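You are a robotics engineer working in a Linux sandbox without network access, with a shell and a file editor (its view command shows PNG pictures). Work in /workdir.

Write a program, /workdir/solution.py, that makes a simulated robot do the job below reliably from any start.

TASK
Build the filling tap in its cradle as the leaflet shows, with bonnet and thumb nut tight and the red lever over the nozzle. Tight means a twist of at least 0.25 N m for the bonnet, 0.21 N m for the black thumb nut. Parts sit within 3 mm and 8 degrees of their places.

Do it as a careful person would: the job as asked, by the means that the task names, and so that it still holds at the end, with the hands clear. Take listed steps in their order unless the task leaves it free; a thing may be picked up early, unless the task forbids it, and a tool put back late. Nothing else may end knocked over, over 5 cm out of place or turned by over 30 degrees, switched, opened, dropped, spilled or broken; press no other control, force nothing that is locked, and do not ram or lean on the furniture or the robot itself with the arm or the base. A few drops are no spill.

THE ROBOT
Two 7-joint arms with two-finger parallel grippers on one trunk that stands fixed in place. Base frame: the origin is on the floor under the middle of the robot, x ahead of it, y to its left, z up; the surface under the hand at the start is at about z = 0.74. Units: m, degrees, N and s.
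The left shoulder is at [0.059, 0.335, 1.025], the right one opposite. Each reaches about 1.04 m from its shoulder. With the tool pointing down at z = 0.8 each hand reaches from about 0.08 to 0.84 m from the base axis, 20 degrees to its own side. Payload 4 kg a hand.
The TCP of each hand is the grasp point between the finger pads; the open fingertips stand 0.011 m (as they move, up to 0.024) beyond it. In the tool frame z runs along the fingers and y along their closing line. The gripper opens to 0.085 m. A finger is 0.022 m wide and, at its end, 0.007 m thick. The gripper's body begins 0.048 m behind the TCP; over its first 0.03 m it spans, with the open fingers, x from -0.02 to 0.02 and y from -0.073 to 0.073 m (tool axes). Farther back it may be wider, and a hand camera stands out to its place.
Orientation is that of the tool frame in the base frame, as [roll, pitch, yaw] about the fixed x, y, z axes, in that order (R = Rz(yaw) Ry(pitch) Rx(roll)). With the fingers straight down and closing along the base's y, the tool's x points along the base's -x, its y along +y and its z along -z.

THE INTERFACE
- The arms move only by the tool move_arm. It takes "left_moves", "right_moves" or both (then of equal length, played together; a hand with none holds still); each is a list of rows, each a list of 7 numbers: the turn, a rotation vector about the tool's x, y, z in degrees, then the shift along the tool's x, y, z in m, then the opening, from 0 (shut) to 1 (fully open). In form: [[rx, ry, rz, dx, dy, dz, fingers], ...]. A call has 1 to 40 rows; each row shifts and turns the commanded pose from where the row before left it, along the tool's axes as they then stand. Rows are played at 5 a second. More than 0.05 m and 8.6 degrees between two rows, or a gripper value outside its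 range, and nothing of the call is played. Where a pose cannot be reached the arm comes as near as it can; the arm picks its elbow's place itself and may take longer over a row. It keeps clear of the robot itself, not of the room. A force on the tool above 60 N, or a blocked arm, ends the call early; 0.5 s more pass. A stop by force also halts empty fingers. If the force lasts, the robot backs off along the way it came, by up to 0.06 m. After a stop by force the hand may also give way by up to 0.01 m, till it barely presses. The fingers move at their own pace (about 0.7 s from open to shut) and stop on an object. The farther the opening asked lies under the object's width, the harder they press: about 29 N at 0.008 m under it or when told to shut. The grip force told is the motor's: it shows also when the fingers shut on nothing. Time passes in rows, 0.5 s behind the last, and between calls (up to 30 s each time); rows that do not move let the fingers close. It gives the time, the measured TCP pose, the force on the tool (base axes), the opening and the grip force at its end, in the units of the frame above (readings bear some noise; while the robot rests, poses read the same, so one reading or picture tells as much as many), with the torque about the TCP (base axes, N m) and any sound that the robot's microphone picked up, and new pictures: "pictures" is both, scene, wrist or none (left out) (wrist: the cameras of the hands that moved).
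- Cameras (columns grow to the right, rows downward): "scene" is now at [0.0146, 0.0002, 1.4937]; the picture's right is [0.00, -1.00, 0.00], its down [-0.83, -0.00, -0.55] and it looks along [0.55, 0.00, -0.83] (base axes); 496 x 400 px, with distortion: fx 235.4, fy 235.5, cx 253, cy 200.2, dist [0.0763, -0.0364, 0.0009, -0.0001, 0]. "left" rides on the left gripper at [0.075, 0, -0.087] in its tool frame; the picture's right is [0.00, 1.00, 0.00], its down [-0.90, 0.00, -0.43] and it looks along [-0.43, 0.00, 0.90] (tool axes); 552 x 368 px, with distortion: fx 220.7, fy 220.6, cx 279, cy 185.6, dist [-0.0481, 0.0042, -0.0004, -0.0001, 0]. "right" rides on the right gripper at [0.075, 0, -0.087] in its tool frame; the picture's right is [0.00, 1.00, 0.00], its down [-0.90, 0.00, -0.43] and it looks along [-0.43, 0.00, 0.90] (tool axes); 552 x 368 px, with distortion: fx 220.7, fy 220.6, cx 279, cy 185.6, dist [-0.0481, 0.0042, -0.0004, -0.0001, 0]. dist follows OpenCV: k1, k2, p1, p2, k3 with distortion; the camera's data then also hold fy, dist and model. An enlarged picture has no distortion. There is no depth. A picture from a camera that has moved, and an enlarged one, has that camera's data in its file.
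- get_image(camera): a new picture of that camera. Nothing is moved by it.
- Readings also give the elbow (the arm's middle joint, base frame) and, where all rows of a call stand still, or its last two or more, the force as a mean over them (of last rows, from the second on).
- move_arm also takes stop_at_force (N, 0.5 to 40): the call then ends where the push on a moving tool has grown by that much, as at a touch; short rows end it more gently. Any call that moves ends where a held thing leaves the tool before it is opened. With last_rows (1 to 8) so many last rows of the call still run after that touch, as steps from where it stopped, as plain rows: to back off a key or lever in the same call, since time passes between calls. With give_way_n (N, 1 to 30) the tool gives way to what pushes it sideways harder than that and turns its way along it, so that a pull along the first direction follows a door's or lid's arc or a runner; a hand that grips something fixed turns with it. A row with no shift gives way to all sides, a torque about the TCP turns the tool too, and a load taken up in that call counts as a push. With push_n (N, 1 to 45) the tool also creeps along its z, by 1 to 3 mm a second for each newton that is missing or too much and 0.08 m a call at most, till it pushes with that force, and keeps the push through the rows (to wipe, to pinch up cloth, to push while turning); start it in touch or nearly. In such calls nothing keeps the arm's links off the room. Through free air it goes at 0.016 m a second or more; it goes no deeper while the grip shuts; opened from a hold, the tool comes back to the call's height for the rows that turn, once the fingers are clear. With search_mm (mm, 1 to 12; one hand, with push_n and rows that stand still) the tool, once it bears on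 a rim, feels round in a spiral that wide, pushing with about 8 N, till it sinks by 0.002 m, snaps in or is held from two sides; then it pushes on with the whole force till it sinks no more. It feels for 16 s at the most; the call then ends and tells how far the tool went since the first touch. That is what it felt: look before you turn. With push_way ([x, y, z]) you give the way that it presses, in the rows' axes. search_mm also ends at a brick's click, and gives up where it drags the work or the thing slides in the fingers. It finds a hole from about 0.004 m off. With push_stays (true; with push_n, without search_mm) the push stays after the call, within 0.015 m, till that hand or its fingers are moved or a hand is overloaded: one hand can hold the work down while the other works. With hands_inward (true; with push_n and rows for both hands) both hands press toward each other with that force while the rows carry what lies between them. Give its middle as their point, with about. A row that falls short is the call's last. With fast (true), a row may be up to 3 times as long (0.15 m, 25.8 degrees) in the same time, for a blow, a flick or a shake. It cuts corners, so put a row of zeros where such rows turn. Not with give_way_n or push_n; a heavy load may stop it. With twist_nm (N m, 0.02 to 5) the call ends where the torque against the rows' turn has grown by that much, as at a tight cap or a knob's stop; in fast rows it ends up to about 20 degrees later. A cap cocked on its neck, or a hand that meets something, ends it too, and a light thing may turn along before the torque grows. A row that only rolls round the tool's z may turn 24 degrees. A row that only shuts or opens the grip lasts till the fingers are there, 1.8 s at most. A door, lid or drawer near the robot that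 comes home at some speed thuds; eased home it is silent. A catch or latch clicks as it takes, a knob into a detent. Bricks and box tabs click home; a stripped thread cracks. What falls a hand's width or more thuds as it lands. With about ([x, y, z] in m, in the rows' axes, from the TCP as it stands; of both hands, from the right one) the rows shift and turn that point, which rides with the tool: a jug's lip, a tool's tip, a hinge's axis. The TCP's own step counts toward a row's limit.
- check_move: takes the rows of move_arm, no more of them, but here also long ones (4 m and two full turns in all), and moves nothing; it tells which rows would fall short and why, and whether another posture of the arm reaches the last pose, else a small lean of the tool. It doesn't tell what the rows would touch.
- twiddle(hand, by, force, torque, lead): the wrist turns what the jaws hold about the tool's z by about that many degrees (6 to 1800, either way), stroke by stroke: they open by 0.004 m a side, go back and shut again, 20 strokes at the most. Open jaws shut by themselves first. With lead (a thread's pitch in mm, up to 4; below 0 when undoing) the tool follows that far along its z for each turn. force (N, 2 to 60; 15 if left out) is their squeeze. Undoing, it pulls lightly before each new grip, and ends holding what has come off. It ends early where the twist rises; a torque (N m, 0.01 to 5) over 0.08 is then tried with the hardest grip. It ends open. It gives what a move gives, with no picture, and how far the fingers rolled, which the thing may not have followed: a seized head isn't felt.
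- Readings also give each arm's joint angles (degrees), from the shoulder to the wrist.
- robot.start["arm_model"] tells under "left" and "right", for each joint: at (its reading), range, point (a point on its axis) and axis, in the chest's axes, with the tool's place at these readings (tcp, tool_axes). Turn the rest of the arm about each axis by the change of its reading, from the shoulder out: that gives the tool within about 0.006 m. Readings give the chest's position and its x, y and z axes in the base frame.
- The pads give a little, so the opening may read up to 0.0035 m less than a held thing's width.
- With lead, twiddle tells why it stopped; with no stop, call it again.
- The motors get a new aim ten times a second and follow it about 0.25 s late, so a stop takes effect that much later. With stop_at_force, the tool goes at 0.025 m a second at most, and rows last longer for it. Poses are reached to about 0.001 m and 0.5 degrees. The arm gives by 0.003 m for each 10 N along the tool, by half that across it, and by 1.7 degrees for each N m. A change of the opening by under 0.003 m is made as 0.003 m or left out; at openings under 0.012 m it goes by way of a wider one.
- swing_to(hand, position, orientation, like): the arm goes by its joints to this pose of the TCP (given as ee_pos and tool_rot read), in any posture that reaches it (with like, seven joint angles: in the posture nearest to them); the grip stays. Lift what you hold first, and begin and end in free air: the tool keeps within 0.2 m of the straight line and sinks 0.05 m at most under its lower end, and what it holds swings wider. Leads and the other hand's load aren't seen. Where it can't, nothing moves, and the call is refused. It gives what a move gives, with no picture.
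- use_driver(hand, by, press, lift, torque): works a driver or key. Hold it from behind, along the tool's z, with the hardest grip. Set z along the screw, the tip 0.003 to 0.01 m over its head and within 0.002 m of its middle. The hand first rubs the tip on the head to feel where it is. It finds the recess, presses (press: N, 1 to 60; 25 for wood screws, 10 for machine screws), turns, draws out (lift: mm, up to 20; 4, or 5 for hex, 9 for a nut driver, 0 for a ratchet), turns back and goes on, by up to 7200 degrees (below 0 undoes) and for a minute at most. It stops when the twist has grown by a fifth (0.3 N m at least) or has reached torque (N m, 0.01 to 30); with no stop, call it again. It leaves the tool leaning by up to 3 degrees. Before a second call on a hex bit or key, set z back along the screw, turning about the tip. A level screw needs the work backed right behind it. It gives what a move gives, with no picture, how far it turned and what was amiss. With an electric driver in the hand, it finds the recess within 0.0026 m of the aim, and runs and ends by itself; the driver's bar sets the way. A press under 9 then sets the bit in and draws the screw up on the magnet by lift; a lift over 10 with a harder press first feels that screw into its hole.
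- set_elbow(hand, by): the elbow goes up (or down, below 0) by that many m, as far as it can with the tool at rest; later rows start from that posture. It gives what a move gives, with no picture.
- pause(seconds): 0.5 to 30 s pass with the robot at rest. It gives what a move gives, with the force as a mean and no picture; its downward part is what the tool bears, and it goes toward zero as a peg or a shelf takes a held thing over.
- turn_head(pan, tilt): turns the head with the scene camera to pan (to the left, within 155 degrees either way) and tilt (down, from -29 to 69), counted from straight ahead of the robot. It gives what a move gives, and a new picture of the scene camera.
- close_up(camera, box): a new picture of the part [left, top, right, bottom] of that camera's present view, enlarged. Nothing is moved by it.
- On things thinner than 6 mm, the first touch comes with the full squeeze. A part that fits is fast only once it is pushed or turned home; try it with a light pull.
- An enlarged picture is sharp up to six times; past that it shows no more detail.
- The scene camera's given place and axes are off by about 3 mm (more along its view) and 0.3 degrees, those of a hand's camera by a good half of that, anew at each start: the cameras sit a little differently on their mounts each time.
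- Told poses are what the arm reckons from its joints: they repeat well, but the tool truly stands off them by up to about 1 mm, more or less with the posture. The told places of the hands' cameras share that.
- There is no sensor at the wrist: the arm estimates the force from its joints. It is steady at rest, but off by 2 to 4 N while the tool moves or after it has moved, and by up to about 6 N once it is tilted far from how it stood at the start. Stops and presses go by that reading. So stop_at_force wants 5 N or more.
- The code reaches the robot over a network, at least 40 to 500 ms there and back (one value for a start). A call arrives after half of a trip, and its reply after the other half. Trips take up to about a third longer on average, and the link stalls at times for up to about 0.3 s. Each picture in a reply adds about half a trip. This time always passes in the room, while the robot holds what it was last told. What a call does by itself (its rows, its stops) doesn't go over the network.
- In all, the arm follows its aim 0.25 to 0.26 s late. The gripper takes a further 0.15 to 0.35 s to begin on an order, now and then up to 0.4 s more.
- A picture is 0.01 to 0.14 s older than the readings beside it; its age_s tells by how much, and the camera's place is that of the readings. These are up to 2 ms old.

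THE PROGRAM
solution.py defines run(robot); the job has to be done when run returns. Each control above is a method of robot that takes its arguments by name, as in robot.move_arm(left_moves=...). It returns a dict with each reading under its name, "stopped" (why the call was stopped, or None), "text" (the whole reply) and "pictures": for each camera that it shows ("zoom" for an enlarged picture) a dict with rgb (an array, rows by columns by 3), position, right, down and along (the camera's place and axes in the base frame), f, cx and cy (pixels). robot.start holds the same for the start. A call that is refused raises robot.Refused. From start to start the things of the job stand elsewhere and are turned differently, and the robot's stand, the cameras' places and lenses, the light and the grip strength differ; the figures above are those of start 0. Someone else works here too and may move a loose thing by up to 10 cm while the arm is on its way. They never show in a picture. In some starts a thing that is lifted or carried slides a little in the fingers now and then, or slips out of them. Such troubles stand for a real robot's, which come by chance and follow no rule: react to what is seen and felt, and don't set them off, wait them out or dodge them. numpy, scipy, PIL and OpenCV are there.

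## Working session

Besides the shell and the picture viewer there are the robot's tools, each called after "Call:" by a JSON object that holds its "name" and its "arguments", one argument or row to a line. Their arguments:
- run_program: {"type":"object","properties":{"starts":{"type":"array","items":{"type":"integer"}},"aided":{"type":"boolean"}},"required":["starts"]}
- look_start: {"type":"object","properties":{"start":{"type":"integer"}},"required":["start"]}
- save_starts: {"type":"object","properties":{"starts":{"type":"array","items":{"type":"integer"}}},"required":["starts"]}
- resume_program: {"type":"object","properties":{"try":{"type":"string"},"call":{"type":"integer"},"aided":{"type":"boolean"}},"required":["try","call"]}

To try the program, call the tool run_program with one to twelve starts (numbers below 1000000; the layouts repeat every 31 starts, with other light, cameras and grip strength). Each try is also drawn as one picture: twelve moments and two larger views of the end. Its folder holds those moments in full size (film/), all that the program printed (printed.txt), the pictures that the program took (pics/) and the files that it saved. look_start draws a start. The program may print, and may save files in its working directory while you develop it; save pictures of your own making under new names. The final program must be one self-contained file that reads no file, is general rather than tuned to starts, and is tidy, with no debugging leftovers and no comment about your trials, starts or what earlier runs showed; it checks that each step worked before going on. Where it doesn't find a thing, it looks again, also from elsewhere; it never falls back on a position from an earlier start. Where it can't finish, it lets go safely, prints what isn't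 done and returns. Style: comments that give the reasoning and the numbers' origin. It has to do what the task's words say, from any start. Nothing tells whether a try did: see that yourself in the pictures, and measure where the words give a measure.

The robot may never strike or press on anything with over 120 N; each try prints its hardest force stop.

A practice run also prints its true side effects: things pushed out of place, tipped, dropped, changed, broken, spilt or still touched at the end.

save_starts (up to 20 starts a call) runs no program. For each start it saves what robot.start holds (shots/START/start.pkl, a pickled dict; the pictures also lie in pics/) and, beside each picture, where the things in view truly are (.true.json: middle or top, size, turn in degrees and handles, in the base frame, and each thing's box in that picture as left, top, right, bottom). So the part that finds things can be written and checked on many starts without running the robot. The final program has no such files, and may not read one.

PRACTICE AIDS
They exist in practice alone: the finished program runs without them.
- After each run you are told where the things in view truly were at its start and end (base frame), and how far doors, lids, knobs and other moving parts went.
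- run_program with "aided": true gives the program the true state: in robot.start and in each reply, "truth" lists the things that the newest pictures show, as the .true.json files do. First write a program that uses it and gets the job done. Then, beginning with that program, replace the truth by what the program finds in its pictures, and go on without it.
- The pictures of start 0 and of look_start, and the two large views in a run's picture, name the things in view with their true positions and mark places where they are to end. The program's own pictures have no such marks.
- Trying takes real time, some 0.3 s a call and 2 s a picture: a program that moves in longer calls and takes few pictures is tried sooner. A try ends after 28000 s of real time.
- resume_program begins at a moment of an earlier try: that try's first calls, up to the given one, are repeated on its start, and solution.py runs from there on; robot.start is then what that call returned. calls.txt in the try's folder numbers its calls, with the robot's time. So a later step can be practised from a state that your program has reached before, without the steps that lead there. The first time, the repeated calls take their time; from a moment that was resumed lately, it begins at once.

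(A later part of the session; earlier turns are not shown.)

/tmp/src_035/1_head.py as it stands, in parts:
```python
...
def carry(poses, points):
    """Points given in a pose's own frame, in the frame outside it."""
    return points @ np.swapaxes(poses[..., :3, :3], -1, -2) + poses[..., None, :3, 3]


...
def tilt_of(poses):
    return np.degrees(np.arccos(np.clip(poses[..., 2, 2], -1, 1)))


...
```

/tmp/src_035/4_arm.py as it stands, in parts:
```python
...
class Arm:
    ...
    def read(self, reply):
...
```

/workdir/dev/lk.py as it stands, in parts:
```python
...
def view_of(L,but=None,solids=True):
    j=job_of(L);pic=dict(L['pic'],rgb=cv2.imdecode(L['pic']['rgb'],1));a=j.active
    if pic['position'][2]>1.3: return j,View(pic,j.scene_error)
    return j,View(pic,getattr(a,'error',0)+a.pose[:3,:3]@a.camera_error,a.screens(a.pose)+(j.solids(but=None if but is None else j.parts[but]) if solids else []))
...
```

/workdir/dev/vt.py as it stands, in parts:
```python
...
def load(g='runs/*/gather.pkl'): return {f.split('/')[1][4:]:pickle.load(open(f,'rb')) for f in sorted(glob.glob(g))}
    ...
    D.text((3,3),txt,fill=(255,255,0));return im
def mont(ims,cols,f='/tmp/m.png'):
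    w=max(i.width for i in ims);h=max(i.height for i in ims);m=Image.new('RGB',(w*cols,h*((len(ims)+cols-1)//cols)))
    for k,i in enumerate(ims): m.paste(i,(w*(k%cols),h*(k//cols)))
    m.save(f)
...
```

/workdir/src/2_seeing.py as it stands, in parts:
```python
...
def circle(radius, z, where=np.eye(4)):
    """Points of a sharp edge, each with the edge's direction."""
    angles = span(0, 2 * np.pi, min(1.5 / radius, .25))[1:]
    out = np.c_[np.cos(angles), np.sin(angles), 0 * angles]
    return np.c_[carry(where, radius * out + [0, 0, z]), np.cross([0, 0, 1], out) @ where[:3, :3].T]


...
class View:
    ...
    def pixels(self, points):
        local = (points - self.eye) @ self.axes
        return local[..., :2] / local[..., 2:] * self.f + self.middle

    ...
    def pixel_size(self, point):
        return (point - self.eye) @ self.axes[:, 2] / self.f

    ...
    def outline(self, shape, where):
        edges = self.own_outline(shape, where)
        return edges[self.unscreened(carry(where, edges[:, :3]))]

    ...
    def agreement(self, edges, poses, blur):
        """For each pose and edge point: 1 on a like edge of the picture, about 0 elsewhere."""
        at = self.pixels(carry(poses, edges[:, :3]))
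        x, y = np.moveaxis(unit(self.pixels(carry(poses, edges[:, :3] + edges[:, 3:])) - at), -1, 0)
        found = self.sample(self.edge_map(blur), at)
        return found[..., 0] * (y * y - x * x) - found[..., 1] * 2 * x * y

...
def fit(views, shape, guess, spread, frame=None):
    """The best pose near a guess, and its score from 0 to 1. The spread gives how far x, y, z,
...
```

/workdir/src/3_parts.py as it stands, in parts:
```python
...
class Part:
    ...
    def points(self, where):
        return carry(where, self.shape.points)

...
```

```bash
cd /workdir && sed -n 1,400p src/5_job.py
```

```text
# ---------------------------------------------------------------------------- the job

TABLE_GUESS = 740.      # as told; each hand feels for the true height
SAFE = 123.             # whatever travels stays this far above the board: 6 mm over the unscrewed nut
SPARE_GAP = 8.          # the fingers come down 4 mm clear of a part on each side
TRIES = 8               # for each part
HAND = hand_points(0)


def best(found):
    """Of entries that end with a score, the one with the highest."""
    return max(found, key=lambda entry: entry[-1])


def find_bore(views, where):
    """The stem looks the same after a quarter turn but for its ball, so that alone decides."""
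    return max(where @ pose(yaw=[0, 90]), key=lambda turn: fit(views, BALL, turn, (1.5, 1.5, 3, 0, 0, 0))[1])


@dataclass
class Place:
    """Where a part is to be let go."""
    frame: np.ndarray       # the pose of what takes it
    goals: np.ndarray       # the part's poses in that frame; any of them will do
    rise: float             # how far over the goal its way in begins
    solids: list            # what the hand has to keep clear of there
    landmark: Shape = None  # what shows the frame in a picture


class Job:
    def __init__(self, robot):
        self.robot = robot
        self.arms = [Arm(robot, side) for side in ("right", "left")]
        self.active = None      # the arm that is out over the board; the other one is parked
        self.parts = make_parts()
        *self.seats, self.stem, self.gasket, self.bonnet, _, _, self.lever, _, _ = self.parts
        self.site = None
        self.casting = None     # it has a degree and a millimetre or two of play in its cradle
        self.lens = None        # the scene camera's data, as the head stands
        self.scene_error = np.zeros(3)

    # The room as it is known

    def on_site(self, x, y, z=0.):
        return (self.site @ [x, y, z, 1])[:3]

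    def loose(self):
        return [part for part in self.parts if not part.built and all(part is not arm.load for arm in self.arms)]

    @staticmethod
    def bodies(parts, but=None):
        return [bounded(placed(part.shape.solid, part.where), part.where[:2, 3], part.shape.radius)
                for part in parts if part.where is not None and part is not but]

    def round_tap(self, but=None):
        """The solids that stand round the tap, which a hand at work on it has to miss."""
        return [placed(solid, self.site) for solid in FIXTURES] + self.bodies(self.loose(), but)

    def solids(self, but=None):
        return [placed(solid, self.site) for solid in FIXTURES + [BOWL]] + self.bodies(self.parts, but)

    def floor(self, points, part):
        """The height in the site's frame of what a part would rest on at these points."""
        flat = carry(inv(self.site), points)[:, :2]
        low, high = np.transpose(BOARD)
        on_board = ((low - 5 < flat) & (flat < high + 5)).all(1)      # it may overhang, and be seen 5 mm off
        return np.where(norm(flat - part.rack, axis=1) < 15, RACK, np.where(on_board, 0., TABLE))

    def clearance(self, hand, cloud, solids):
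        """How near a hand comes to things when it is lowered straight into this pose. Only the
        fingers' ends may touch the ground."""
        points = carry(hand, cloud)
        over_ground = placed(ground, self.site)(points[cloud[:, 2] < 0]).min()
        points = np.vstack([points + [0, 0, rise] for rise in range(0, 100, 12)])
        low = points[:, 2] < self.site[2, 3] + SAFE
        low[:len(cloud)] = True
        return min(over_ground, union(solids)(points[low]).min())

    def plan(self, stages, gap, arms=None):
        """Chooses among ways to do something. Each stage gives the hand's poses, as a table with a
        cell for each way, and the solids to keep clear of. Gives the arm and its pose at each stage."""
        cloud = hand_points(gap)
        tables = np.broadcast_arrays(*[poses for poses, _ in stages])
        ways = []
        for arm in arms or self.arms:
            costs = sum(arm.strain(poses) for poses, _ in stages) + 4 * (arm is not self.active)
            ways += [(costs[cell], arm, cell) for cell in zip(*np.nonzero(np.isfinite(costs)))]
        known, least, choice = {}, np.inf, None
        for cost, arm, cell in sorted(ways, key=lambda way: way[0]):
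            for table, (_, solids) in zip(tables, stages):
                if solids and cost < least:
                    key = table[cell].tobytes()
                    if key not in known:
                        known[key] = self.clearance(table[cell], cloud, solids)
                    # Under 2 mm is within the errors of sight and arm; over 10 mm is ample.
                    cost += np.inf if known[key] < 2 else 1.5 * max(10 - known[key], 0)
            if cost < least:
                least, choice = cost, (arm, [table[cell].copy() for table in tables])
        if choice is None:
            raise Blocked("no hand can get at it")
        return choice

    # Getting about

    def height(self, arm, at):
        """How high over the board the lowest point of the hand and its load is in this pose."""
        points = np.vstack([HAND, arm.load.points(arm.held)]) if arm.load else HAND
        return carry(at, points)[:, 2].min() - self.site[2, 3]

    def overhead(self, arm, at):
        return raised(at, max(SAFE - self.height(arm, at), 0))

    def go_over(self, arm, goal, gap=None):
        """Straight up to the safe height, then across to above the goal. The fingers only take up a
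        new gap once they are clear."""
        if self.height(arm, arm.aim) < SAFE - 3:
            arm.travel(arm.line(arm.aim, self.overhead(arm, arm.aim), step=15))
        if gap is not None:
            arm.opening = gap
        path = arm.line(arm.aim, self.overhead(arm, goal))
        arm.travel([arm.within_reach(self.overhead(arm, at)) for at in path])

    def hover(self, arm, point, roll, gap=None):
        """Takes the empty hand over a point, with its camera turned this far from outward. It stays
        120 mm from the wall, as the camera stands out by 97 mm."""
        point = point + max(120 - placed(walls, self.site)(point), 0) * self.site[:3, 0]
        self.go_over(arm, pose(*point, arm.outward(point) + roll) @ DOWN @ pose(x=-15), gap)

    @staticmethod
    def parked(arm):
        """High and to the side: out of the other arm's way and of the head's view of the board."""
        side = np.sign(arm.shoulder[1])
        return pose(340, side * 420, 1030, side * 15) @ DOWN

    def use(self, arm):
        """Makes this arm the one that works; with None, both are parked."""
        if self.active not in (None, arm):
            self.go_over(self.active, self.parked(self.active))
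        self.active = arm
        return arm

    def nearest(self, point):
        return min(self.arms, key=lambda arm: norm(point - arm.shoulder))

    # Finding things

    def scene(self, point, radius):
        picture = close_up(self.robot, "scene", self.lens, camera_pose(self.lens), point, radius)
        return View(picture, self.scene_error)

    def scene_without_hands(self, point, radius):
        """The parked hands are painted over, since their fingers would pass for the black nut."""
        view = self.scene(point, radius)
        for arm in self.arms:
            points = carry(arm.pose, 1.2 * hand_points(arm.gap))
            if (view.pixel_size(points) > 0).all():     # in front of the camera
                cv2.fillConvexPoly(view.rgb, cv2.convexHull(view.pixels(points).astype(np.int32)), (0, 128, 0))
        return view

    def find_board(self):
        """The green board gives the site but for a half turn, which the casting on it settles."""
        size, middle = np.ptp(BOARD, axis=1), np.mean(BOARD, axis=1)
        level = TABLE_GUESS - TABLE if self.site is None else self.site[2, 3]
        for pan, tilt in (0, 48), (25, 48), (-25, 48), (0, 30), (0, 65), (55, 48), (-55, 48), (0, 45):
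            self.lens = self.robot.turn_head(pan=pan, tilt=tilt)["pictures"]["scene"]
            view = View(self.lens, self.scene_error)
            mask = cv2.morphologyEx(view.mask("green").astype(np.uint8), cv2.MORPH_OPEN, np.ones((3, 3)))
            for outline in cv2.findContours(mask, cv2.RETR_EXTERNAL, cv2.CHAIN_APPROX_NONE)[0]:
                points = view.on_level(outline[:, 0], level)[:, :2].astype(np.float32)
                centre, sides, yaw = cv2.minAreaRect(points)
                if abs(np.sort(sides)[::-1] / size - 1).max() > .2:
                    continue
                whole, inner = self.scene([*centre, level], 250), self.scene([*centre, level], 100)
                rough = pose(*centre, level, yaw + 90 * (sides[0] < sides[1])) @ pose(*-middle)
                board, _ = fit([whole], BOARD_EDGE, rough, (20, 20, 0, 4, 0, 0))
                casting, score = best(fit([inner], CASTING, site, (6, 6, 0, 0, 0, 0))
                                      for site in (board, board @ pose(*2 * middle, yaw=180)))
                if score > SEEN:
                    return casting
        raise Trouble("the board with the casting is not to be seen")

    def follow_board(self, arm):
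        """Looks whether someone has shifted the board with all that is on it, and follows it if so."""
        self.go_over(arm, self.parked(arm))
        site = self.find_board()
        turn, shift = difference(self.site, site)
        if norm(shift) > 5 or norm(turn) > 2:       # more than the head's camera errs
            motion = site @ inv(self.site)
            self.site, self.casting = site, motion @ self.casting
            for part in self.parts:
                if part.where is not None:
                    part.where = motion @ part.where

    def calibrate(self, arm):
        """Finds the casting as this arm reckons, and how its camera really sits. The camera's error
        turns with the hand while the casting stays put, so looks from three sides part the two.
        A touch on the rim then parts the camera's error along its view from the board's height.
        The head's camera and the second arm are set right by the first arm."""
        self.use(arm)
        looks = []
        for roll in 100, 0, -100, 50, -50:
            if len(looks) < 3:
                self.hover(arm, self.on_site(0, 0, RIM), roll, 60)
                view = arm.look(carry(self.site, CASTING.points), 10)
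                where, score = fit([view], CASTING, self.site, (11, 11, 10, 2.5, 0, 0))
                if score > SEEN:
                    looks.append((where, arm.pose))
        if len(looks) < 3:
            raise Trouble(f"the {arm.side} hand's camera does not show the casting")
        yaw = yaw_of(sum(where for where, _ in looks))

        def solve(level):
            factors = np.vstack([np.c_[np.eye(3, 2), -hand[:3, :3]] for _, hand in looks])
            seen = np.concatenate([where[:3, 3] - [0, 0, level] for where, _ in looks])
            result = np.linalg.lstsq(factors, seen, rcond=None)[0]
            return pose(*result[:2], level, yaw), result[2:]

        casting, _ = solve(self.site[2, 3])
        # Open fingers would fold under the touch, so they are shut. The rim's radius is 33 mm.
        _, (touch,) = self.plan([(casting @ grips((-33, 0, RIM), 0, (90, 270)), self.round_tap())], 0, [arm])
        self.go_over(arm, touch, 0)
        rise = arm.feel(raised(touch, -20)) - 20
        if abs(rise) > 17:
            raise Trouble("the casting's rim is not to be felt where it was seen")
        casting, arm.camera_error = solve(casting[2, 3] + rise)
        if self.casting is None:
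            self.scene_error = casting[:3, 3] - self.site[:3, 3]
            self.site, self.casting = pose(*self.scene_error) @ self.site, casting
        else:
            arm.error = self.casting[:3, 3] - casting[:3, 3]
            arm.aim = pose(*arm.error) @ arm.aim

    def sightings(self, view, part, stance):
        """The places where a picture seems to show a part in this stance, with their scores."""
        middles = [tube(7, -np.inf, np.inf, at=other.where[:2, 3]) for other in self.parts if other.where is not None]
        taken = union(self.bodies(self.parts) + middles + [placed(solid, self.site) for solid in (BOWL, leaflet)])
        room = placed(block(*ROOM, (-SAFE, SAFE)), self.site)

        def allowed(points, rest):
            floor = rest[2, 3] - stance.rest[2, 3] - self.site[2, 3]
            result = (abs(self.floor(points, part) - floor) < 1) & (room(points) < 0)
            result[result] = taken(points[result] + [0, 0, 2]) > 5
            return result

        rests = np.vstack([self.site @ pose(z=floor) @ stance.headings(part.shape) for floor in (TABLE, 0, RACK)])
        tried = []
        for guess in scan(view, part.shape, rests, allowed):
            if len(tried) < 8 and sum(norm(guess[:3, 3] - other) < 8 for other in tried) < 3:
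                tried.append(guess[:3, 3])
                where, score = fit([view], part.shape, guess, (3, 3, 0, stance.play, 0, 0))
                if view.shown(part.shape, where) > .5 and view.coloured(part.shape, where) > .4:
                    sighting = part.sighting(where, stance, score)
                    yield sighting
                    if sighting[-1] > .6:       # nothing else scores as high
                        return

    def search(self, views, needed=()):
        """Looks through pictures for the parts that are lost. The bright and big ones go first, so
        that a hole or a shadow in them is not taken for a small grey one. Much clutter looks like a
        fallen part, so that stance is only tried for one that is needed and nowhere stands upright."""
        own_screens = [view.screens for view in views]
        lost = [part for part in self.loose() if part.where is None]
        for part in sorted(lost, key=lambda part: (part.shape.colour in GREY, -part.shape.radius)):
            stances = [part.upright, part.fallen] if part.fallen and part in needed else [part.upright]
            for stance in stances:
                if part.where is None:
                    for view, screens in zip(views, own_screens):
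                        view.screens = screens + self.solids()
                        part.hint = best([part.hint, *self.sightings(view, part, stance)])
                    if part.hint[-1] > FOUND:
                        part.where, part.stance, _ = part.hint

    def look_round(self, point, needed):
        arm = self.use(self.nearest(point))
        self.hover(arm, np.r_[point[:2], self.site[2, 3] + 190], 0, 85)
        self.search([arm.look(point, 130)], needed)

    def search_tap(self, part):
        """Looks for a part that has dropped onto the tap, beside the stem. It may lie at any height
        there, which only two pictures can tell."""
        tap = union([placed(solid, self.site) for solid in (PIPE, BOWL)]
                    + self.bodies([other for other in self.parts if other.built]))

        def allowed(points, _):
            feet = points - [0, 0, part.foot]
            return ((tap(feet) < .7 * min(part.shape.radius, 30)) & (tap(feet + [0, 0, 6]) > 0)
                    & (norm(points[:, :2] - self.site[:2, 3], axis=1) > 9))

        arm = self.use(self.nearest(self.site[:3, 3]))
        views = self.two_looks(arm, part, carry(self.site, grid((-80, 120), (-35, 35), [RIM])), (-50, 50), 85)
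        rests = np.vstack([self.site @ pose(z=z) @ part.upright.headings(part.shape) for z in range(32, 100, 8)])
        for view in views:
            for guess in scan(view, part.shape, rests, allowed)[:12]:
                where, score = fit(views, part.shape, guess, (4, 4, 5, part.upright.play, 12, 12))
                if view.shown(part.shape, where) > .5 and view.coloured(part.shape, where) > .4:
                    part.hint = best([part.hint, part.sighting(where, part.upright, score)])
        if part.hint[-1] > FOUND:
            part.where, part.stance, _ = part.hint

    def survey(self, needed):
        """Finds lost parts: where they were last and on the tap, with the head's camera on the board and
        round it, with a hand's camera there, first behind the casting, where the head cannot see, and then
        as far as one may roll. Failing that, the likeliest place has to do till a close look tells."""
        def lost():
            return [part for part in needed if part.where is None]

        def from_head(radius, *places):
            if lost():
                self.use(None)
                self.search([self.scene_without_hands(self.on_site(*place), radius) for place in places], needed)

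        for part in lost():
            if part.last is not None:
                self.look_round(part.last, needed)
                if part.where is None:
                    self.search_tap(part)
        from_head(150, (-170, -10), (15, -10), (200, -10))
        from_head(170, (-350, -60), (-120, -240), (160, -240), (380, -60))
        for place in ((0, 80), (-170, 30), (190, 30), (0, -100), (-300, -80), (330, -80), (-130, -230), (160, -230),
                      (-300, 80), (330, 80)):
            if lost():
                self.look_round(self.on_site(*place), needed)
        from_head(150, (-500, 30), (-500, -280), (-250, -310), (0, -310), (250, -310), (450, -280), (450, 30))
        for part in lost():
            part.where, part.stance, _ = part.hint

    def two_looks(self, arm, part, points, rolls, gap=None):
        """Pictures of a part from two sides, which also tell its height."""
        views = []
        for roll in rolls:
            self.hover(arm, points.mean(0), np.clip(roll, -130, 130), gap)
            views.append(arm.look(points, 14, self.solids(but=part)))
        return views

    def inspect(self, part, arm, roll):
        """Takes a close look at a part, and makes sure of its neighbours too: someone may have moved
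        things since they were seen."""
        play = part.stance.play
        views = self.two_looks(arm, part, part.points(part.where), (roll - np.copysign(75, roll), roll),
                               part.stance.width + SPARE_GAP)
        # From afar the standing stem looks much alike from all sides, so every heading gets a try.
        standing_stem = part.stance is self.stem.upright
        guesses = part.where @ pose(yaw=np.arange(0, 90, 22.5) if standing_stem else [0])
        where, _ = best(fit(views, part.shape, guess, (8, 8, 0, play, 0, 0)) for guess in guesses)
        where, score = refit(views, part.shape, where, (1, 1, 0, play / 2, 0, 0), (4, 4, 10, play / 2, 12, 12), 2.5)
        if score < SEEN or max(view.coloured(part.shape, where) for view in views) < .3:
            part.doubt()
            self.follow_board(arm)
            raise Trouble("it is not where it was seen before")
        part.where = find_bore(views, where) if standing_stem else where

        wide = arm.look(where[:3, 3], 120)
        for other in self.loose():
            if other is not part and other.where is not None:
                wide.screens = arm.screens(arm.pose) + self.solids(but=other)
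                if wide.shown(other.shape, other.where) > .7:
                    other.where, score = fit([wide], other.shape, other.where, (7, 7, 0, other.stance.play, 0, 0))
                    if score < CLUTTER:
                        other.lose()
        wide.screens = arm.screens(arm.pose)
        self.search([wide])

    # Places

    def place_in_tap(self, part):
        goals = raised(part.home, part.drop) @ part.ways
        mouth = STEM_TOP if self.stem.built else RIM
        rise = max(mouth + part.foot + 4 - goals[0, 2, 3], 0)
        return Place(self.casting, goals, rise, self.round_tap(but=part), CASTING)

    def free_spots(self, part, near):
        """Poses in the site's frame where a part can stand on the board, the best first: 45 mm from
        everything else will do, and then the nearer the better."""
        x, y, yaw = grid(span(-235, 265, 20), span(-130, 110, 20), np.arange(0, 360, 15)).T
        spots = pose(x, y, 0, yaw) @ part.upright.rest
        points = carry(spots, part.shape.points[::len(part.shape.points) // 16])
        room = union(self.solids(but=part) + [placed(RESTS, self.site)])(carry(self.site, points)).min(1)
        low, high = np.transpose(BOARD)
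        inside = ((low + 10 < points[..., :2]) & (points[..., :2] < high - 10)).all((1, 2))
        merit = np.minimum(room, 45) - .05 * norm((self.site @ spots)[:, :3, 3] - near, axis=1)
        return spots[inside][np.argsort(-merit[inside])[:96]]

    def place_aside(self, part):
        """A place where a part can wait upright; a seat needs an empty rack for that."""
        drop, solids = part.stance.drop, self.solids(but=part)
        if part not in self.seats:
            return Place(self.site, raised(self.free_spots(part, part.where[:3, 3]), drop), 20, solids)
        others = union(self.bodies(self.parts, but=part) + [placed(BOWL, self.site)])
        rack = max((self.site @ pose(*slot) for slot in SLOTS), key=lambda rack: others(raised(rack, 5)[None, :3, 3]))
        return Place(rack, raised(part.upright.rest, drop) @ part.ways, 20, solids, SLOT)

    # Taking and placing

    def plan_carry(self, part, place):
        """The arm and its pose to take a part so that it can be brought to this place."""
        lifted = part.points(raised(part.where, np.arange(2., 40, 2)))
        if any(body(lifted).min() < 0 for body in self.bodies(self.loose(), but=part)):
            raise Blocked("it lies under something else")
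```

```bash
cd /workdir && sed -n 400,770p src/5_job.py
```

```text
            raise Blocked("it lies under something else")
        stance, around = part.stance, self.solids(but=part)
        if self.floor(part.where[None, :3, 3], part) < RACK:
            around.append(placed(RESTS, self.site))
        takes = part.where @ stance.turns[:, None, None] @ stance.grips
        leaves = place.frame @ place.goals[:, None] @ stance.grips
        # If it lies on the tap, that is its ground, so the fingers' last 5 mm need not be clear.
        last = 5 * (part.where[2, 3] - stance.rest[2, 3] > self.site[2, 3] + 25)
        arm, (take, *_) = self.plan([(raised(takes, last), around), (leaves, place.solids), (raised(takes, 25), []),
                                     (raised(leaves, place.rise), [])], stance.width + SPARE_GAP)
        return self.use(arm), raised(take, -last)

    def fetch(self, part, place_for):
        """Picks a part up. Gives the arm, and the place for it as things stand by then."""
        try:
            arm, take = self.plan_carry(part, place_for(part))
            roll = arm.roll(take)
        except Blocked:     # a close look may yet tell otherwise
            arm, roll = self.use(self.nearest(part.where[:3, 3])), 0
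        self.inspect(part, arm, roll)
        place = place_for(part)
        arm, take = self.plan_carry(part, place)
        try:
            self.reach_down(arm, take, part.stance.width + SPARE_GAP)
            self.grasp(arm, part.stance.width)
        except Trouble:
            part.doubt()
            raise
        # The closing pads centre the part and square it up; along them it stays where it lay.
        arm.load, arm.held = part, inv(take) @ part.where
        arm.held[[0, 2], 3] = (inv(arm.pose) @ part.where)[[0, 2], 3]
        part.lose()
        return arm, place

    def reach_down(self, arm, goal, gap):
        self.go_over(arm, goal, gap)
        if arm.feel(goal) > 4:      # the fingers may meet the ground up to 2.5 mm early
            raise Trouble("the fingers met something on their way down")

    @staticmethod
    def grasp(arm, width):
        arm.set_fingers(0)
        if not width - GIVE < arm.gap < width + 2:
            found = arm.gap
            arm.set_fingers(max(found, width) + SPARE_GAP)
            raise Trouble(f"the fingers closed to {found:.0f} mm, not to {width:.0f} mm")

    def check_hold(self, arm):
        """Measures how the part sits in the fingers: it may have slid or swung between the pads."""
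        part = arm.load
        guess = arm.pose @ arm.held
        view = arm.look(part.points(guess), 10)
        view.screens = view.screens[:1]     # the part does not hide itself
        where, score = refit([view], part.shape, guess, (2.5, 1.2, 1, 0, 0, 0), (7, 1.5, 7, 2, 15, 2), .7,
                             arm.pose @ pose(z=fingertip(part.stance.width) - 4))
        if score < CLUTTER:
            raise Trouble("it cannot be made out in the fingers")
        arm.held = inv(arm.pose) @ (find_bore([view], where) if part.stance is self.stem.upright else where)

    def approach(self, arm, place):
        """The hand's poses with its load just over the way in, and at the goal."""
        hands = place.frame @ place.goals @ inv(arm.held)
        return self.plan([(raised(hands, place.rise), []), (hands, place.solids)], arm.gap + 5, [arm])[1]

    def sight(self, arm, landmark, frame, *spreads):
        """The frame as a look at a landmark in it shows it, and the score. A spread is a shift and a turn."""
        view = arm.look(carry(frame, landmark.points), 5, self.bodies(self.parts, but=self.stem))
        return best(fit([view], landmark, frame, (shift, shift, 0, turn, 0, 0)) for shift, turn in spreads)

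    def sight_tap(self, arm):
        """The frame that the next part has to be centred on."""
        casting, score = self.sight(arm, CASTING, self.casting, (3, 1.5), (15, 5))
        if score < FOUND:
            self.follow_board(arm)
            raise Trouble("the casting was not where it was seen before")
        self.casting = casting
        if norm(casting[:2, 3] - self.site[:2, 3]) > 3:     # more than its play: the board has been nudged
            self.site = casting
        if self.bonnet.built:       # the lever's weight draws the stem 1.5 mm aside, all that a hole can catch
            stem, score = self.sight(arm, STEM_END, casting, (3, 0))
            if score > SEEN:
                return stem
        return casting

    def bring(self, arm, place):
        """Takes the load to just over its way in, and gives the hand's pose at the goal. The load
        and its place are measured from one pose of the hand, so that the errors of arm and camera cancel."""
        hand = self.overhead(arm, self.approach(arm, place)[0])
        if place.landmark:
            marks = carry(place.frame, place.landmark.points)

            def shown(at):
                rays = View.rays(marks, (at @ arm.mount)[:3, 3])
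                return min((union(arm.screens(at))(rays) > 0).all(1).mean(), .75)

            # The hand stands aside till three quarters of the landmark show past its load.
            asides = carry(pose(yaw=yaw_of(hand)), np.array([(-25, 0, 0), (-45, 0, 0), (-15, 32, 0), (-60, 0, 0)]))
            hand = max((arm.within_reach(pose(*aside) @ hand) for aside in asides), key=shown)
        self.go_over(arm, hand)
        self.check_hold(arm)
        if place.landmark is CASTING:
            place.frame = self.sight_tap(arm)
        elif place.landmark:
            frame, score = self.sight(arm, place.landmark, place.frame, (3, 1.5))
            place.frame = frame if score > SEEN else place.frame
        above, down = self.approach(arm, place)
        self.go_over(arm, above)
        arm.feel(above)
        return down

    def insert(self, arm, place):
        """Lowers the held part into the tap. Where it catches, a steady push with a wiggle slides it over
        a chamfer. Where that fails, it is measured afresh; only then does the hand feel round for the hole,
        since that drags the board if the part is in already. It may slide some 5 mm in the fingers on its
        way, so a firm stop that much short of the goal counts, and a little more on later tries."""
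        for short, feel_round in (5.5, {}), (6.5, {"search_mm": 2}), (8, {"search_mm": 3}):
            down = self.bring(arm, place)
            if arm.feel(down) < 1.2:
                return
            wiggle = [[*turn * arm.pose[2, :3], 0, 0, 0] for turn in (0, 0, 0, 2, 2, -2, -2, -2, -2, 2, 2, 0)]
            for rows, options in (wiggle, {}), (wiggle, {}), ([STILL] * 3, feel_round):
                arm.push(rows, 10, **options)
                arm.ease(10)
                drift = arm.pose[:2, 3] - down[:2, 3]
                if norm(drift) > 4.5:       # it has slid off beside the way in
                    break
                if arm.feel(pose(*drift) @ down) < short:
                    return
        raise Trouble("it does not go in")

    def set_aside(self, part):
        """Stands a part up where there is room round it."""
        arm, place = self.fetch(part, self.place_aside)
        down = self.bring(arm, place)
        arm.feel(raised(down, -3))      # far enough for it to touch down, whatever the errors
        arm.release(12)
        part.where, part.stance = raised(down @ arm.held, -part.stance.drop), part.upright

    def drag(self, part):
        """Slides a part that no hand can grip 45 mm into the open, under the shut fingertips. The gasket may
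        have dropped round the stem and onto the rim; then it is slid to the middle, to drop in."""
        solids = self.solids(but=part) + [placed(RESTS, self.site)]
        points = part.points(part.where)[::5]
        shift = max(45 * pose(yaw=np.arange(0, 360, 15))[:, :3, 0],
                    key=lambda way: sum(union(solids)(points + share * way).min() for share in (.2, .5, 1)))
        round_stem = part is self.gasket and self.over_bowl(part.where[:3, 3])
        if round_stem:
            shift = np.r_[self.casting[:2, 3] - part.where[:2, 3], 0]
        spots = carry(raised(part.where, 3), part.shape.spots[::len(part.shape.spots) // 8])
        hands = np.array([grips(spot, 0, np.arange(0, 360, 15), LEANS[::2]) for spot in spots])
        arm, (hand, _) = self.plan([(hands, solids), (pose(*shift) @ hands, solids)], 0)
        self.go_over(self.use(arm), hand, 0)
        arm.feel(raised(hand, -10))
        arm.push([[0, 0, 0, *shift @ arm.pose[:3, :3] / 15]] * 15 + [STILL], 5)
        arm.move(raised(arm.pose, 30), step=10)
        part.where = pose(*shift) @ part.where
        part.lose()
        if round_stem:
            part.built = True
            raise Trouble("it lay on the rim")

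    def make_room(self, part):
        """Sets a part aside or, if it is hemmed in, a neighbour within the 60 mm that a hand takes up
        beside it. If that will not do, it is dragged clear."""
        gaps = {other: norm(other.points(other.where) - part.where[:3, 3], axis=1).min()
                for other in self.loose() if other is not part and other.where is not None}
        for other in [part] + sorted((other for other in gaps if gaps[other] < 60), key=gaps.get):
            racked = other in self.seats and other.stance is other.upright
            if other.where is not None and not racked:
                try:
                    return self.set_aside(other)
                except Blocked:
                    self.recover()
        if part.where is not None:
            self.drag(part)

    def over_bowl(self, point):
        """What was lost there may well be in the tap; a look at that will tell."""
        return point is not None and bool(norm(point[:2] - self.casting[:2, 3]) < 20)

    def take_for_tap(self, part):
        for _ in range(4):
            self.survey([part])
            if part.where is None:
                part.built = self.over_bowl(part.last)
                raise Trouble("it is not to be seen")
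            if part.stance is part.upright:
                with suppress(Blocked):
                    return self.fetch(part, self.place_in_tap)
            self.make_room(part)
        raise Blocked("no hand can get at it")

    def put_in(self, part):
        arm, place = self.take_for_tap(part)
        self.insert(arm, place)
        arm.release(5)      # no more, to leave the gasket's inner finger clear of the stem
        part.built = True

    def put_down(self, arm):
        """Lowers the load onto a free spot just as it hangs, to be taken afresh."""
        hangs = arm.pose @ arm.held
        hands = (self.site @ self.free_spots(arm.load, hangs[:3, 3])
                 @ inv(pose(*hangs[:3, 3], yaw_of(hangs))) @ arm.pose)
        hand = hands[arm.strain(raised(hands, 60)).argmin()]
        self.go_over(arm, hand)
        arm.feel(raised(hand, -self.height(arm, hand) - 3))
        arm.release(12)

    def recover(self):
        """Frees the hand after a trouble."""
        arm = self.active
        if arm and arm.load:
            part = arm.load
            if not arm.has_lost_load():
                with suppress(Trouble):
                    self.put_down(arm)
            part.last, arm.load = (arm.pose @ arm.held)[:3, 3], None
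            part.built = self.over_bowl(part.last)
        if arm and arm.opening == 0:
            arm.set_fingers(arm.gap + SPARE_GAP)

    # Work on the tap

    def look_at_tap(self, part):
        """The pose of a part in the tap, in the casting's frame."""
        arm, home = self.active, self.casting @ part.home
        now = arm.roll(arm.pose)
        if part in self.seats:      # it shows best from across the bowl
            across = wrap(bearing(self.casting[:3, 3] - home[:3, 3]) - arm.outward(home[:3, 3]))
            rolls = sorted((across - 45, across + 45), key=lambda roll: abs(roll - now))
        else:
            rolls = now - np.copysign([0, 100], now)
        views = self.two_looks(arm, part, part.points(home), rolls, 60)
        turn = 30 if part.lead and part.upright.period else part.upright.play      # a hexagon may stand any way
        part.where, score = refit(views, part.shape, home, (2, 2, 1, turn, 2, 2), (5, 5, 12, turn, 12, 12), 1.5)
        coloured = np.mean([view.coloured(part.shape, part.where) for view in views])
        sunk = part.shape.colour in GREY and part.where[2, 3] < home[2, 3] - 4      # onto the steel below its place
        if score < part.sure or coloured < .2 or sunk:
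            part.built = False
            part.lose()
            raise Trouble("it is not in the tap")
        return inv(self.casting) @ part.where

    def press(self, part, level, high_side):
        """Presses a part with the fingertips, one of them on its high side. True if it goes down to the level."""
        spins = high_side + grid((90, 270), (-25, 0, 25)).sum(1) if part.straddle else (90, 270)
        # A seat is pressed a little inward of its middle, to miss the ledge beside its slot.
        hands = self.casting @ grips((.75 * part.home[0, 3], 0, level + part.top), part.straddle, spins)
        arm, (hand,) = self.plan([(hands, self.round_tap())], part.straddle, [self.active])
        self.go_over(arm, hand, part.straddle)
        arm.feel(hand)
        arm.push([STILL] * 8, 14)
        down = arm.pose[2, 3] < hand[2, 3] + 1
        arm.move(raised(arm.pose, 30), step=10)     # leaving it may pass for a loss and stop this: no matter
        return down

    def settle(self, part):
        """Makes sure that a part which was let go lies down and level, or on its thread's start."""
        level = part.home[2, 3] + (part.drop if part.lead else 0)
        felt_down = 0
        for _ in range(4):
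            sits = self.look_at_tap(part)
            if sits[2, 3] < level + 2 and tilt_of(sits) < part.lean or felt_down == 2:
                return
            felt_down += self.press(part, level, bearing(-sits[:3, 2]))
        raise Trouble("it does not go down")

    def screw(self, part):
        """Turns a part clockwise till it is tight: by half turns till a rising twist ends one, and then
        by short steps, since the hand backs off after such a stop. The torque reading has an offset of
        its own, so the twist is taken as the torque that goes when the fingers open."""
        arm, width = self.active, part.upright.width
        # Under 68 mm, the joints of the open fingers would sweep the stop pin.
        tips = np.r_[part.where[:2, 3], self.casting[2, 3] + max(part.home[2, 3] + part.top - 9.5, 68)]
        outward, heading = arm.outward(tips), yaw_of(part.where) + 30
        short_steps = over_mark = 0
        for stroke in range(int(2 * part.drop / part.lead) + 20):
            roll = 120 - (120 + outward - heading) % 60      # as far back as the wrist likes, on two flats
            start = arm.within_reach(grips(tips, width, [outward + roll], [0])[0])
            if stroke:
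                arm.move(start)
            else:
                self.reach_down(arm, start, width + 12)
            self.grasp(arm, width)
            if short_steps:
                short_steps -= 1
                arm.play(rolling(part.pace, 2.5) + [STILL])
            else:
                arm.push(rolling(180, part.pace), 6, twist_nm=.33)      # a lower limit is within the noise
                short_steps = 3 if arm.stopped else 0
                arm.ease(6)
            loaded, heading = arm.twist, yaw_of(arm.pose)
            arm.set_fingers(width + 12)
            # The twist reads up to 0.1 N m off. A weak grip slips on the nut's knurl before it has that
            # margin, so three readings over the mark count too.
            twist = loaded - arm.twist
            over_mark += twist > part.tight
            if twist > part.tight + .1 or over_mark == 3:
                break
        else:
            raise Trouble("it turns on and on without getting tight")
        if self.look_at_tap(part)[2, 3] > part.home[2, 3] + 2.5:
            raise Trouble("it is stiff before it is down")

    def line_up(self, hands, width):
        """Turns the stem by closing the fingers on its square, or on the lever, in one of these poses."""
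        arm, (hand,) = self.plan([(self.casting @ hands, self.round_tap())], width + 16)
        self.reach_down(self.use(arm), hand, width + 16)
        self.grasp(arm, width)
        arm.set_fingers(width + 16)

    def fit_part(self, part):
        if not part.built:
            if part is self.lever:      # the bonnet may have turned the stem a little
                aims = self.stem.home @ pose(yaw=yaw_of(part.home)) @ self.stem.ways
                self.line_up(aims[:, None] @ self.stem.upright.grips, self.stem.upright.width)
            self.put_in(part)
        if part.lead:       # turning needs an upright hand, so the arm with the shorter way does it
            self.use(self.nearest(self.casting[:3, 3]))
        self.settle(part)
        if part.lead:
            self.screw(part)

    def set_lever(self):
        """Tightening the nut drives the lever against its stop, and the stem 8 degrees further by the play
        of its square. Both are turned back till the lever is 2 degrees past the nozzle's line: that leaves
        the stem within 8 degrees of its place, and the middle of the lever within 3 mm."""
        self.line_up(pose(z=self.lever.home[2, 3], yaw=2.3) @ grips((80, 0, 1.5), 16.2, (0, 180)), 16.2)
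        if abs(yaw_of(self.look_at_tap(self.lever))) > 5:
            raise Trouble("it is not over the nozzle")

    def persist(self, name, step, *arguments):
        """Tries a step till it works."""
        for _ in range(TRIES):
            try:
                return step(*arguments)
            except (Trouble, self.robot.Refused) as trouble:
                print(f"The {name}: {trouble}.")
                self.recover()
        raise Trouble(f"the {name} is not as it should be")

    def work(self):
        for arm in self.arms:
            arm.swing(self.parked(arm))
        self.site = self.find_board()
        for arm in self.arms:
            self.persist(f"{arm.side} hand's sighting of the casting", self.calibrate, arm)
        self.persist("search for the parts", self.survey, self.parts)
        for part in self.parts:
            self.persist(part.name, self.fit_part, part)
        self.persist(self.lever.name, self.set_lever)


def run(robot):
    job = Job(robot)
    try:
        job.work()
        print("The tap is built.")
    except (Trouble, robot.Refused) as trouble:
        missing = ", ".join(part.name for part in job.parts if not part.built) or "none"
        print(f"The tap is not finished: {trouble}. Parts that are not in it: {missing}.")
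    with suppress(Trouble, robot.Refused):
        job.recover()
        job.use(None)
```

```bash
cd /workdir && cat dev/stemset.py dev/lk.py && ls /tmp/*.pkl && ls runs | tail -30
```

```text
# collects survey views with the stem's true place, and candidate sightings
exec(open('/workdir/dev/lk.py').read())
from multiprocessing import Pool
def items(run):
    L=looks(run);lines=open('/workdir/runs/%s/dev_log.txt'%run).read().split('\n')
    good=[]
    for l in lines:
        m=re.search(r'fit#\d+ ball stem ([\d.]+) \[(.*?)\] spread \(1, 1, 0',l)
        if m and float(m.group(1))>.38: good.append((int(l.split()[0]),[float(x) for x in m.group(2).split()]))
    if not good: return []
    first=good[0];out=[];seen=set()
    for k,l in enumerate(L):
        if l['tag']=='survey' and l['call']<first[0]:
            key=tuple(np.round(np.r_[l['pic']['position'],l['pic']['cx']/300,l['pic']['cy']/300],1))
            if key not in seen: seen.add(key);out.append((run,k,first[1]))
    return out
def one(it):
    run,k,true=it;L=looks(run);l=L[k]
    later=[x for x in L if x['tag']=='inspect'][0]
    st=dict(l['state'],parts=[(w if n!=2 else None,False,False) for n,(w,*_) in enumerate(later['state']['parts'])])
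    if l['call']>later['call']: st['parts'][:2]=l['state']['parts'][:2]
    l=dict(l,state=st);j,v=view_of(l,but=2);v.screens=(j.active.screens(j.active.pose) if l['pic']['position'][2]<1.3 else [])+j.solids();p=j.stem;C=[]
    for stance in p.upright,p.fallen:
        C+=[(w,stance is p.fallen,s) for w,_,s in j.sightings(v,p,stance)]
    return dict(run=run,look=l,true=j.site@pose(*true),cands=C)
if __name__=='__main__':
    runs=[f.split('/')[3] for f in sorted(glob.glob('/workdir/runs/03[156]*/looks.pkl'))]
    its=sum([items(r) for r in runs],[]);print(len(its),flush=True)
    with Pool(2) as p: R=p.map(one,its,1)
    pickle.dump(R,open('/tmp/stemset.pkl','wb'))
exec(open('/workdir/dev/vt.py').read())
exec(open('/workdir/src/5_job.py').read())
class FakeArm:
    def __init__(s,d,parts): s.__dict__.update(d);s.load=None if d['load'] is None else parts[d['load']]
    screens=Arm.screens
def looks(run): return pickle.load(open('/workdir/runs/%s/looks.pkl'%run,'rb'))
def job_of(L):
    s=L['state'];j=Job.__new__(Job);j.parts=make_parts();j.site=s['site'];j.seats,j.stem,j.lever,j.bonnet=j.parts[:2],j.parts[2],j.parts[7],j.parts[4];j.casting=s.get('casting')
    for p,(w,b,*f) in zip(j.parts,s['parts']): p.where,p.built,p.stance=w,b,p.fallen if f and f[0] else p.upright
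    j.arms=[FakeArm(d,j.parts) for d in s['arms']];j.active=dict(zip(('right','left') if 'casting' in s else ('left','right'),j.arms)).get(s['active']);j.scene_error=s['err']
    return j
def view_of(L,but=None,solids=True):
    j=job_of(L);pic=dict(L['pic'],rgb=cv2.imdecode(L['pic']['rgb'],1));a=j.active
    if pic['position'][2]>1.3: return j,View(pic,j.scene_error)
    return j,View(pic,getattr(a,'error',0)+a.pose[:3,:3]@a.camera_error,a.screens(a.pose)+(j.solids(but=None if but is None else j.parts[but]) if solids else []))
def truth_of(L,name):
    for t in L['truth'] or []:
        if t['name']==name: return t
/tmp/cal.pkl
/tmp/stemset.pkl
030_start46
031_start32
031_start33
031_start34
031_start35
031_start36
031_start38
031_start41
031_start46
032_start35
033_start35
034_start35
035_start38
035_start39
035_start42
035_start43
035_start44
035_start45
035_start47
035_start48
036_start63
036_start69
036_start71
036_start73
036_start75
036_start78
036_start79
036_start80
036_start81
036_start82
```

```bash
cd /workdir && cat > /tmp/a1.py <<'E'
exec(open('/workdir/dev/lk.py').read())
R=pickle.load(open('/tmp/stemset.pkl','rb'))
import collections
by=collections.defaultdict(list)
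for i,r in enumerate(R):
    t=r['true'];lying=tilt_of(t)>30
    scene=r['look']['pic']['position'][2]>1.3
    site=r['look']['state']['site']
    tr=[s for w,f,s in r['cands'] if f==lying and norm(w[:2,3]-t[:2,3])<10 and (not lying or w[:3,2]@t[:3,2]>.95)]
    fa=[(s,f,np.round((inv(site)@w)[:2,3]).astype(int).tolist()) for w,f,s in r['cands'] if not(f==lying and norm(w[:2,3]-t[:2,3])<10 and (not lying or w[:3,2]@t[:3,2]>.95))]
    fu=max([x for x in fa if not x[1]],default=None);ff=max([x for x in fa if x[1]],default=None)
    by[r['run']].append('%d%s T%s U%s F%s'%(i,'s' if scene else 'h','%.2f'%max(tr) if tr else '-','%.2f%s'%(fu[0],fu[2]) if fu and fu[0]>.3 else '-','%.2f%s'%(ff[0],ff[2]) if ff and ff[0]>.3 else '-'))
    by[r['run']+'t']=['lying' if lying else 'up',np.round((inv(site)@t)[:3,3]).tolist()]
for k in by:
    if not k.endswith('t'): print(k,by[k+'t'],' | '.join(x for x in by[k] if not x.endswith('T- U- F-')))
E
python3 /tmp/a1.py
```

```text
031_start32 ['up', [186.0, -31.0, 20.0]] 3s T- U- F0.34[-307, -154] | 10h T- U- F0.34[121, -97] | 11h T- U- F0.40[-306, -148]
031_start33 ['up', [-151.0, -47.0, 20.0]] 12s T0.39 U- F- | 13s T0.37 U- F-
031_start34 ['up', [-253.0, -66.0, 20.0]] 15s T0.44 U- F0.31[-254, -61] | 18h T0.44 U- F- | 19h T0.53 U- F- | 20h T- U- F0.38[209, -95]
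031_start35 ['up', [-137.0, -44.0, 20.0]] 21s T0.45 U- F0.32[-139, -39] | 22s T0.45 U- F0.31[-139, -39]
031_start36 ['up', [-96.0, -145.0, 20.0]] 24s T0.43 U- F0.30[-99, -145] | 25s T0.43 U- F- | 27h T- U- F0.39[125, -98]
031_start38 ['up', [-32.0, -95.0, 20.0]] 28s T0.41 U- F0.32[-33, -90] | 29s T0.39 U- F- | 31h T0.35 U- F- | 32h T0.35 U- F-
031_start41 ['up', [-200.0, -15.0, 20.0]] 33s T0.47 U- F0.38[-203, -6]
031_start46 ['up', [-253.0, -111.0, 20.0]] 36s T0.39 U- F0.41[-254, -108] | 37s T- U- F0.32[118, -101] | 38s T- U- F0.30[124, -111] | 40s T0.34 U- F0.41[-254, -109] | 41s T0.36 U- F0.39[-254, -108] | 42s T- U- F0.35[123, -104] | 44h T- U0.40[1, 127] F0.34[-35, 146] | 45h T- U0.43[-168, 64] F- | 46h T- U- F0.44[125, -97] | 47h T- U- F0.50[121, -99] | 48h T0.49 U- F- | 49h T- U0.36[346, 2] F- | 51h T- U0.37[149, -250] F0.34[154, -285] | 52h T- U0.35[-252, 129] F0.31[-186, 147] | 53h T- U0.42[276, 140] F0.32[262, 146]
035_start38 ['up', [-32.0, -95.0, 20.0]] 54s T0.39 U- F0.34[-33, -90] | 55s T0.39 U- F-
035_start39 ['up', [-103.0, -81.0, 20.0]] 57s T0.41 U- F- | 58s T0.40 U- F- | 59s T- U- F0.31[118, -101]
035_start42 ['up', [-13.0, -89.0, 20.0]] 60s T0.44 U- F0.34[-13, -86] | 61s T0.44 U- F0.32[-14, -86] | 63h T0.44 U- F-
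035_start43 ['up', [-234.0, 14.0, 20.0]] 64s T0.45 U- F0.36[-234, 16]
035_start44 ['up', [-61.0, -145.0, 20.0]] 67s T0.48 U- F0.33[-60, -143] | 68s T0.46 U- F0.31[-60, -144]
035_start45 ['up', [-92.0, -124.0, 20.0]] 70s T0.44 U- F- | 71s T0.42 U- F-
035_start47 ['up', [-240.0, -11.0, 20.0]] 73s T0.34 U- F0.31[-240, -8] | 76s T0.38 U- F0.33[-242, -8]
035_start48 ['up', [-109.0, -144.0, 20.0]] 80s T0.45 U- F0.31[-108, -140] | 81s T0.41 U- F-
036_start63 ['up', [185.0, -30.0, 20.0]] 86s T- U- F0.40[-303, -153]
036_start69 ['up', [-32.0, -96.0, 20.0]] 90s T0.36 U- F- | 91s T0.36 U- F- | 94s T0.35 U- F0.35[-33, -90] | 95s T0.33 U- F0.33[-33, -89] | 98h T0.31 U- F- | 99h T- U- F0.35[123, -97] | 100h T0.37 U- F0.38[124, -102] | 101h T- U- F0.32[123, -98] | 105h T- U- F0.31[214, -284] | 106h T- U0.33[-254, 126] F0.32[-224, 146] | 107h T- U0.36[303, 14] F0.37[295, -2] | 113s T- U- F0.30[525, -198]
036_start71 ['up', [-234.0, -38.0, 20.0]] 115s T0.45 U- F0.33[-234, -35] | 117s T- U- F0.32[118, -102]
036_start73 ['up', [-13.0, -89.0, 20.0]] 118s T0.50 U- F0.43[-13, -86] | 119s T0.47 U- F0.41[-13, -86]
036_start75 ['up', [-61.0, -145.0, 20.0]] 121s T0.46 U- F- | 122s T0.45 U- F- | 124h T0.48 U0.31[-48, -155] F0.32[-57, -151]
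036_start78 ['up', [-240.0, -12.0, 20.0]] 125s T0.39 U- F- | 127s T- U- F0.30[124, -102]
036_start79 ['up', [-109.0, -144.0, 20.0]] 128s T0.45 U- F0.31[-109, -141] | 129s T0.44 U- F-
036_start80 ['lying', [-309.0, -96.0, 7.0]] 133s T- U- F0.31[120, -101] | 134s T0.36 U- F- | 135s T0.29 U- F- | 136s T- U- F0.32[121, -102] | 138h T- U0.41[91, 139] F0.36[67, 143] | 139h T0.37 U- F- | 140h T- U- F0.30[86, 142] | 141s T- U- F0.33[121, -102] | 142h T- U0.34[-168, 68] F- | 143h T- U- F0.33[209, -96] | 144h T- U- F0.48[123, -100] | 145h T- U- F0.38[128, -98] | 146h T0.48 U- F-
036_start81 ['up', [-91.0, -77.0, 20.0]] 147s T0.45 U- F0.33[-91, -73] | 148s T0.43 U- F0.31[-91, -73]
036_start82 ['up', [-72.0, -110.0, 20.0]] 151s T0.49 U- F0.39[-72, -110] | 152s T0.46 U- F0.38[-72, -110]
```

```bash
cd /workdir && cat dev/vt.py | head -50 && cat > /tmp/a2.py <<'E'
exec(open('/workdir/dev/lk.py').read())
R=pickle.load(open('/tmp/stemset.pkl','rb'))
ims=[]
for i in 12,21,33,73,90,98,100,118,134,139,146,36:
    r=R[i];l=r['look'];j,v=view_of(l,but=2)
    t=r['true'];p=j.stem
    w,s=fit([v],p.shape,t,(4,4,0,20 if tilt_of(t)<30 else 5,0,0))
    px=v.pixels(p.points(w));c=(px.min(0)+px.max(0))/2;h=np.ptp(px,axis=0).max()/2+12
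    M=np.array([[200/h,0,200-c[0]*200/h],[0,200/h,200-c[1]*200/h]])
    im=cv2.warpAffine(v.rgb,M,(400,400),flags=cv2.INTER_CUBIC).clip(0,255).astype(np.uint8)
    e=v.outline(p.shape,w);a=v.agreement(e,w[None],1.)[0]
    q=v.pixels(carry(w,e[:,:3]))@M[:,:2].T+M[:,2]
    for (x,y),k in zip(q,a): cv2.circle(im,(int(x),int(y)),1,(0,255,0) if k>.35 else (255,255,0) if k>.1 else (255,0,0),-1)
    cv2.putText(im,'%d %.2f px%.2f'%(i,s,v.pixel_size(w[:3,3])),(5,20),0,.6,(255,255,255),2)
    ims.append(im)
cv2.imwrite('/tmp/m.png',np.vstack([np.hstack(ims[k:k+4]) for k in (0,4,8)])[...,::-1])
E
python3 /tmp/a2.py
```

```text
import sys,pickle,glob,time,re
from PIL import Image,ImageDraw
exec(''.join(open(f).read() for f in sorted(glob.glob('/workdir/src/[1-4]*.py'))))
np.set_printoptions(precision=2,suppress=True,linewidth=200)
def load(g='runs/*/gather.pkl'): return {f.split('/')[1][4:]:pickle.load(open(f,'rb')) for f in sorted(glob.glob(g))}
def view(d,err=None):
    if d['tool'] is None: return View(d['pic'],0 if err is None else err)
    f=union([block(*r) for r in hand_boxes(d['gap'])[:8]])
    return View(d['pic'],0 if err is None else d['tool'][:3,:3]@err,[placed(f,d['tool'])])
def draw(v,items,txt='',k=1):
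    im=Image.fromarray(v.rgb.astype(np.uint8)).resize(tuple(v.size*k),Image.BICUBIC);D=ImageDraw.Draw(im)
    for sh,w in items:
        e=v.outline(sh,w)
        if not len(e): continue
        a=v.agreement(e,w[None],1.5)[0]
        for p,s in zip((v.pixels(carry(w,e[:,:3]))+.5)*k-.5,a): D.ellipse([p[0]-.6,p[1]-.6,p[0]+.6,p[1]+.6],fill=(0,255,255) if s>.3 else (255,0,255))
    D.text((3,3),txt,fill=(255,255,0));return im
def mont(ims,cols,f='/tmp/m.png'):
    w=max(i.width for i in ims);h=max(i.height for i in ims);m=Image.new('RGB',(w*cols,h*((len(ims)+cols-1)//cols)))
    for k,i in enumerate(ims): m.paste(i,(w*(k%cols),h*(k//cols)))
    m.save(f)
def ortho(v,frame,xs,ys,res=.15,step=10):
    a=np.arange(xs[0],xs[1],res);b=np.arange(ys[1],ys[0],-res);X,Y=np.meshgrid(a,b)
    P=carry(frame,np.stack([X,Y,0*X],-1));im=Image.fromarray(np.clip(v.sample(v.rgb,v.pixels(P))*1.4,0,255).astype(np.uint8));D=ImageDraw.Draw(im,'RGBA')
    for x in np.arange(np.ceil(xs[0]/step)*step,xs[1],step): D.line([(x-xs[0])/res,0,(x-xs[0])/res,im.height],fill=(255,255,0,70));D.text(((x-xs[0])/res+2,2),'%d'%x,fill=(255,255,0))
    for y in np.arange(np.ceil(ys[0]/step)*step,ys[1],step): D.line([0,(ys[1]-y)/res,im.width,(ys[1]-y)/res],fill=(255,255,0,70));D.text((2,(ys[1]-y)/res),'%d'%y,fill=(255,255,0))
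    return im
```

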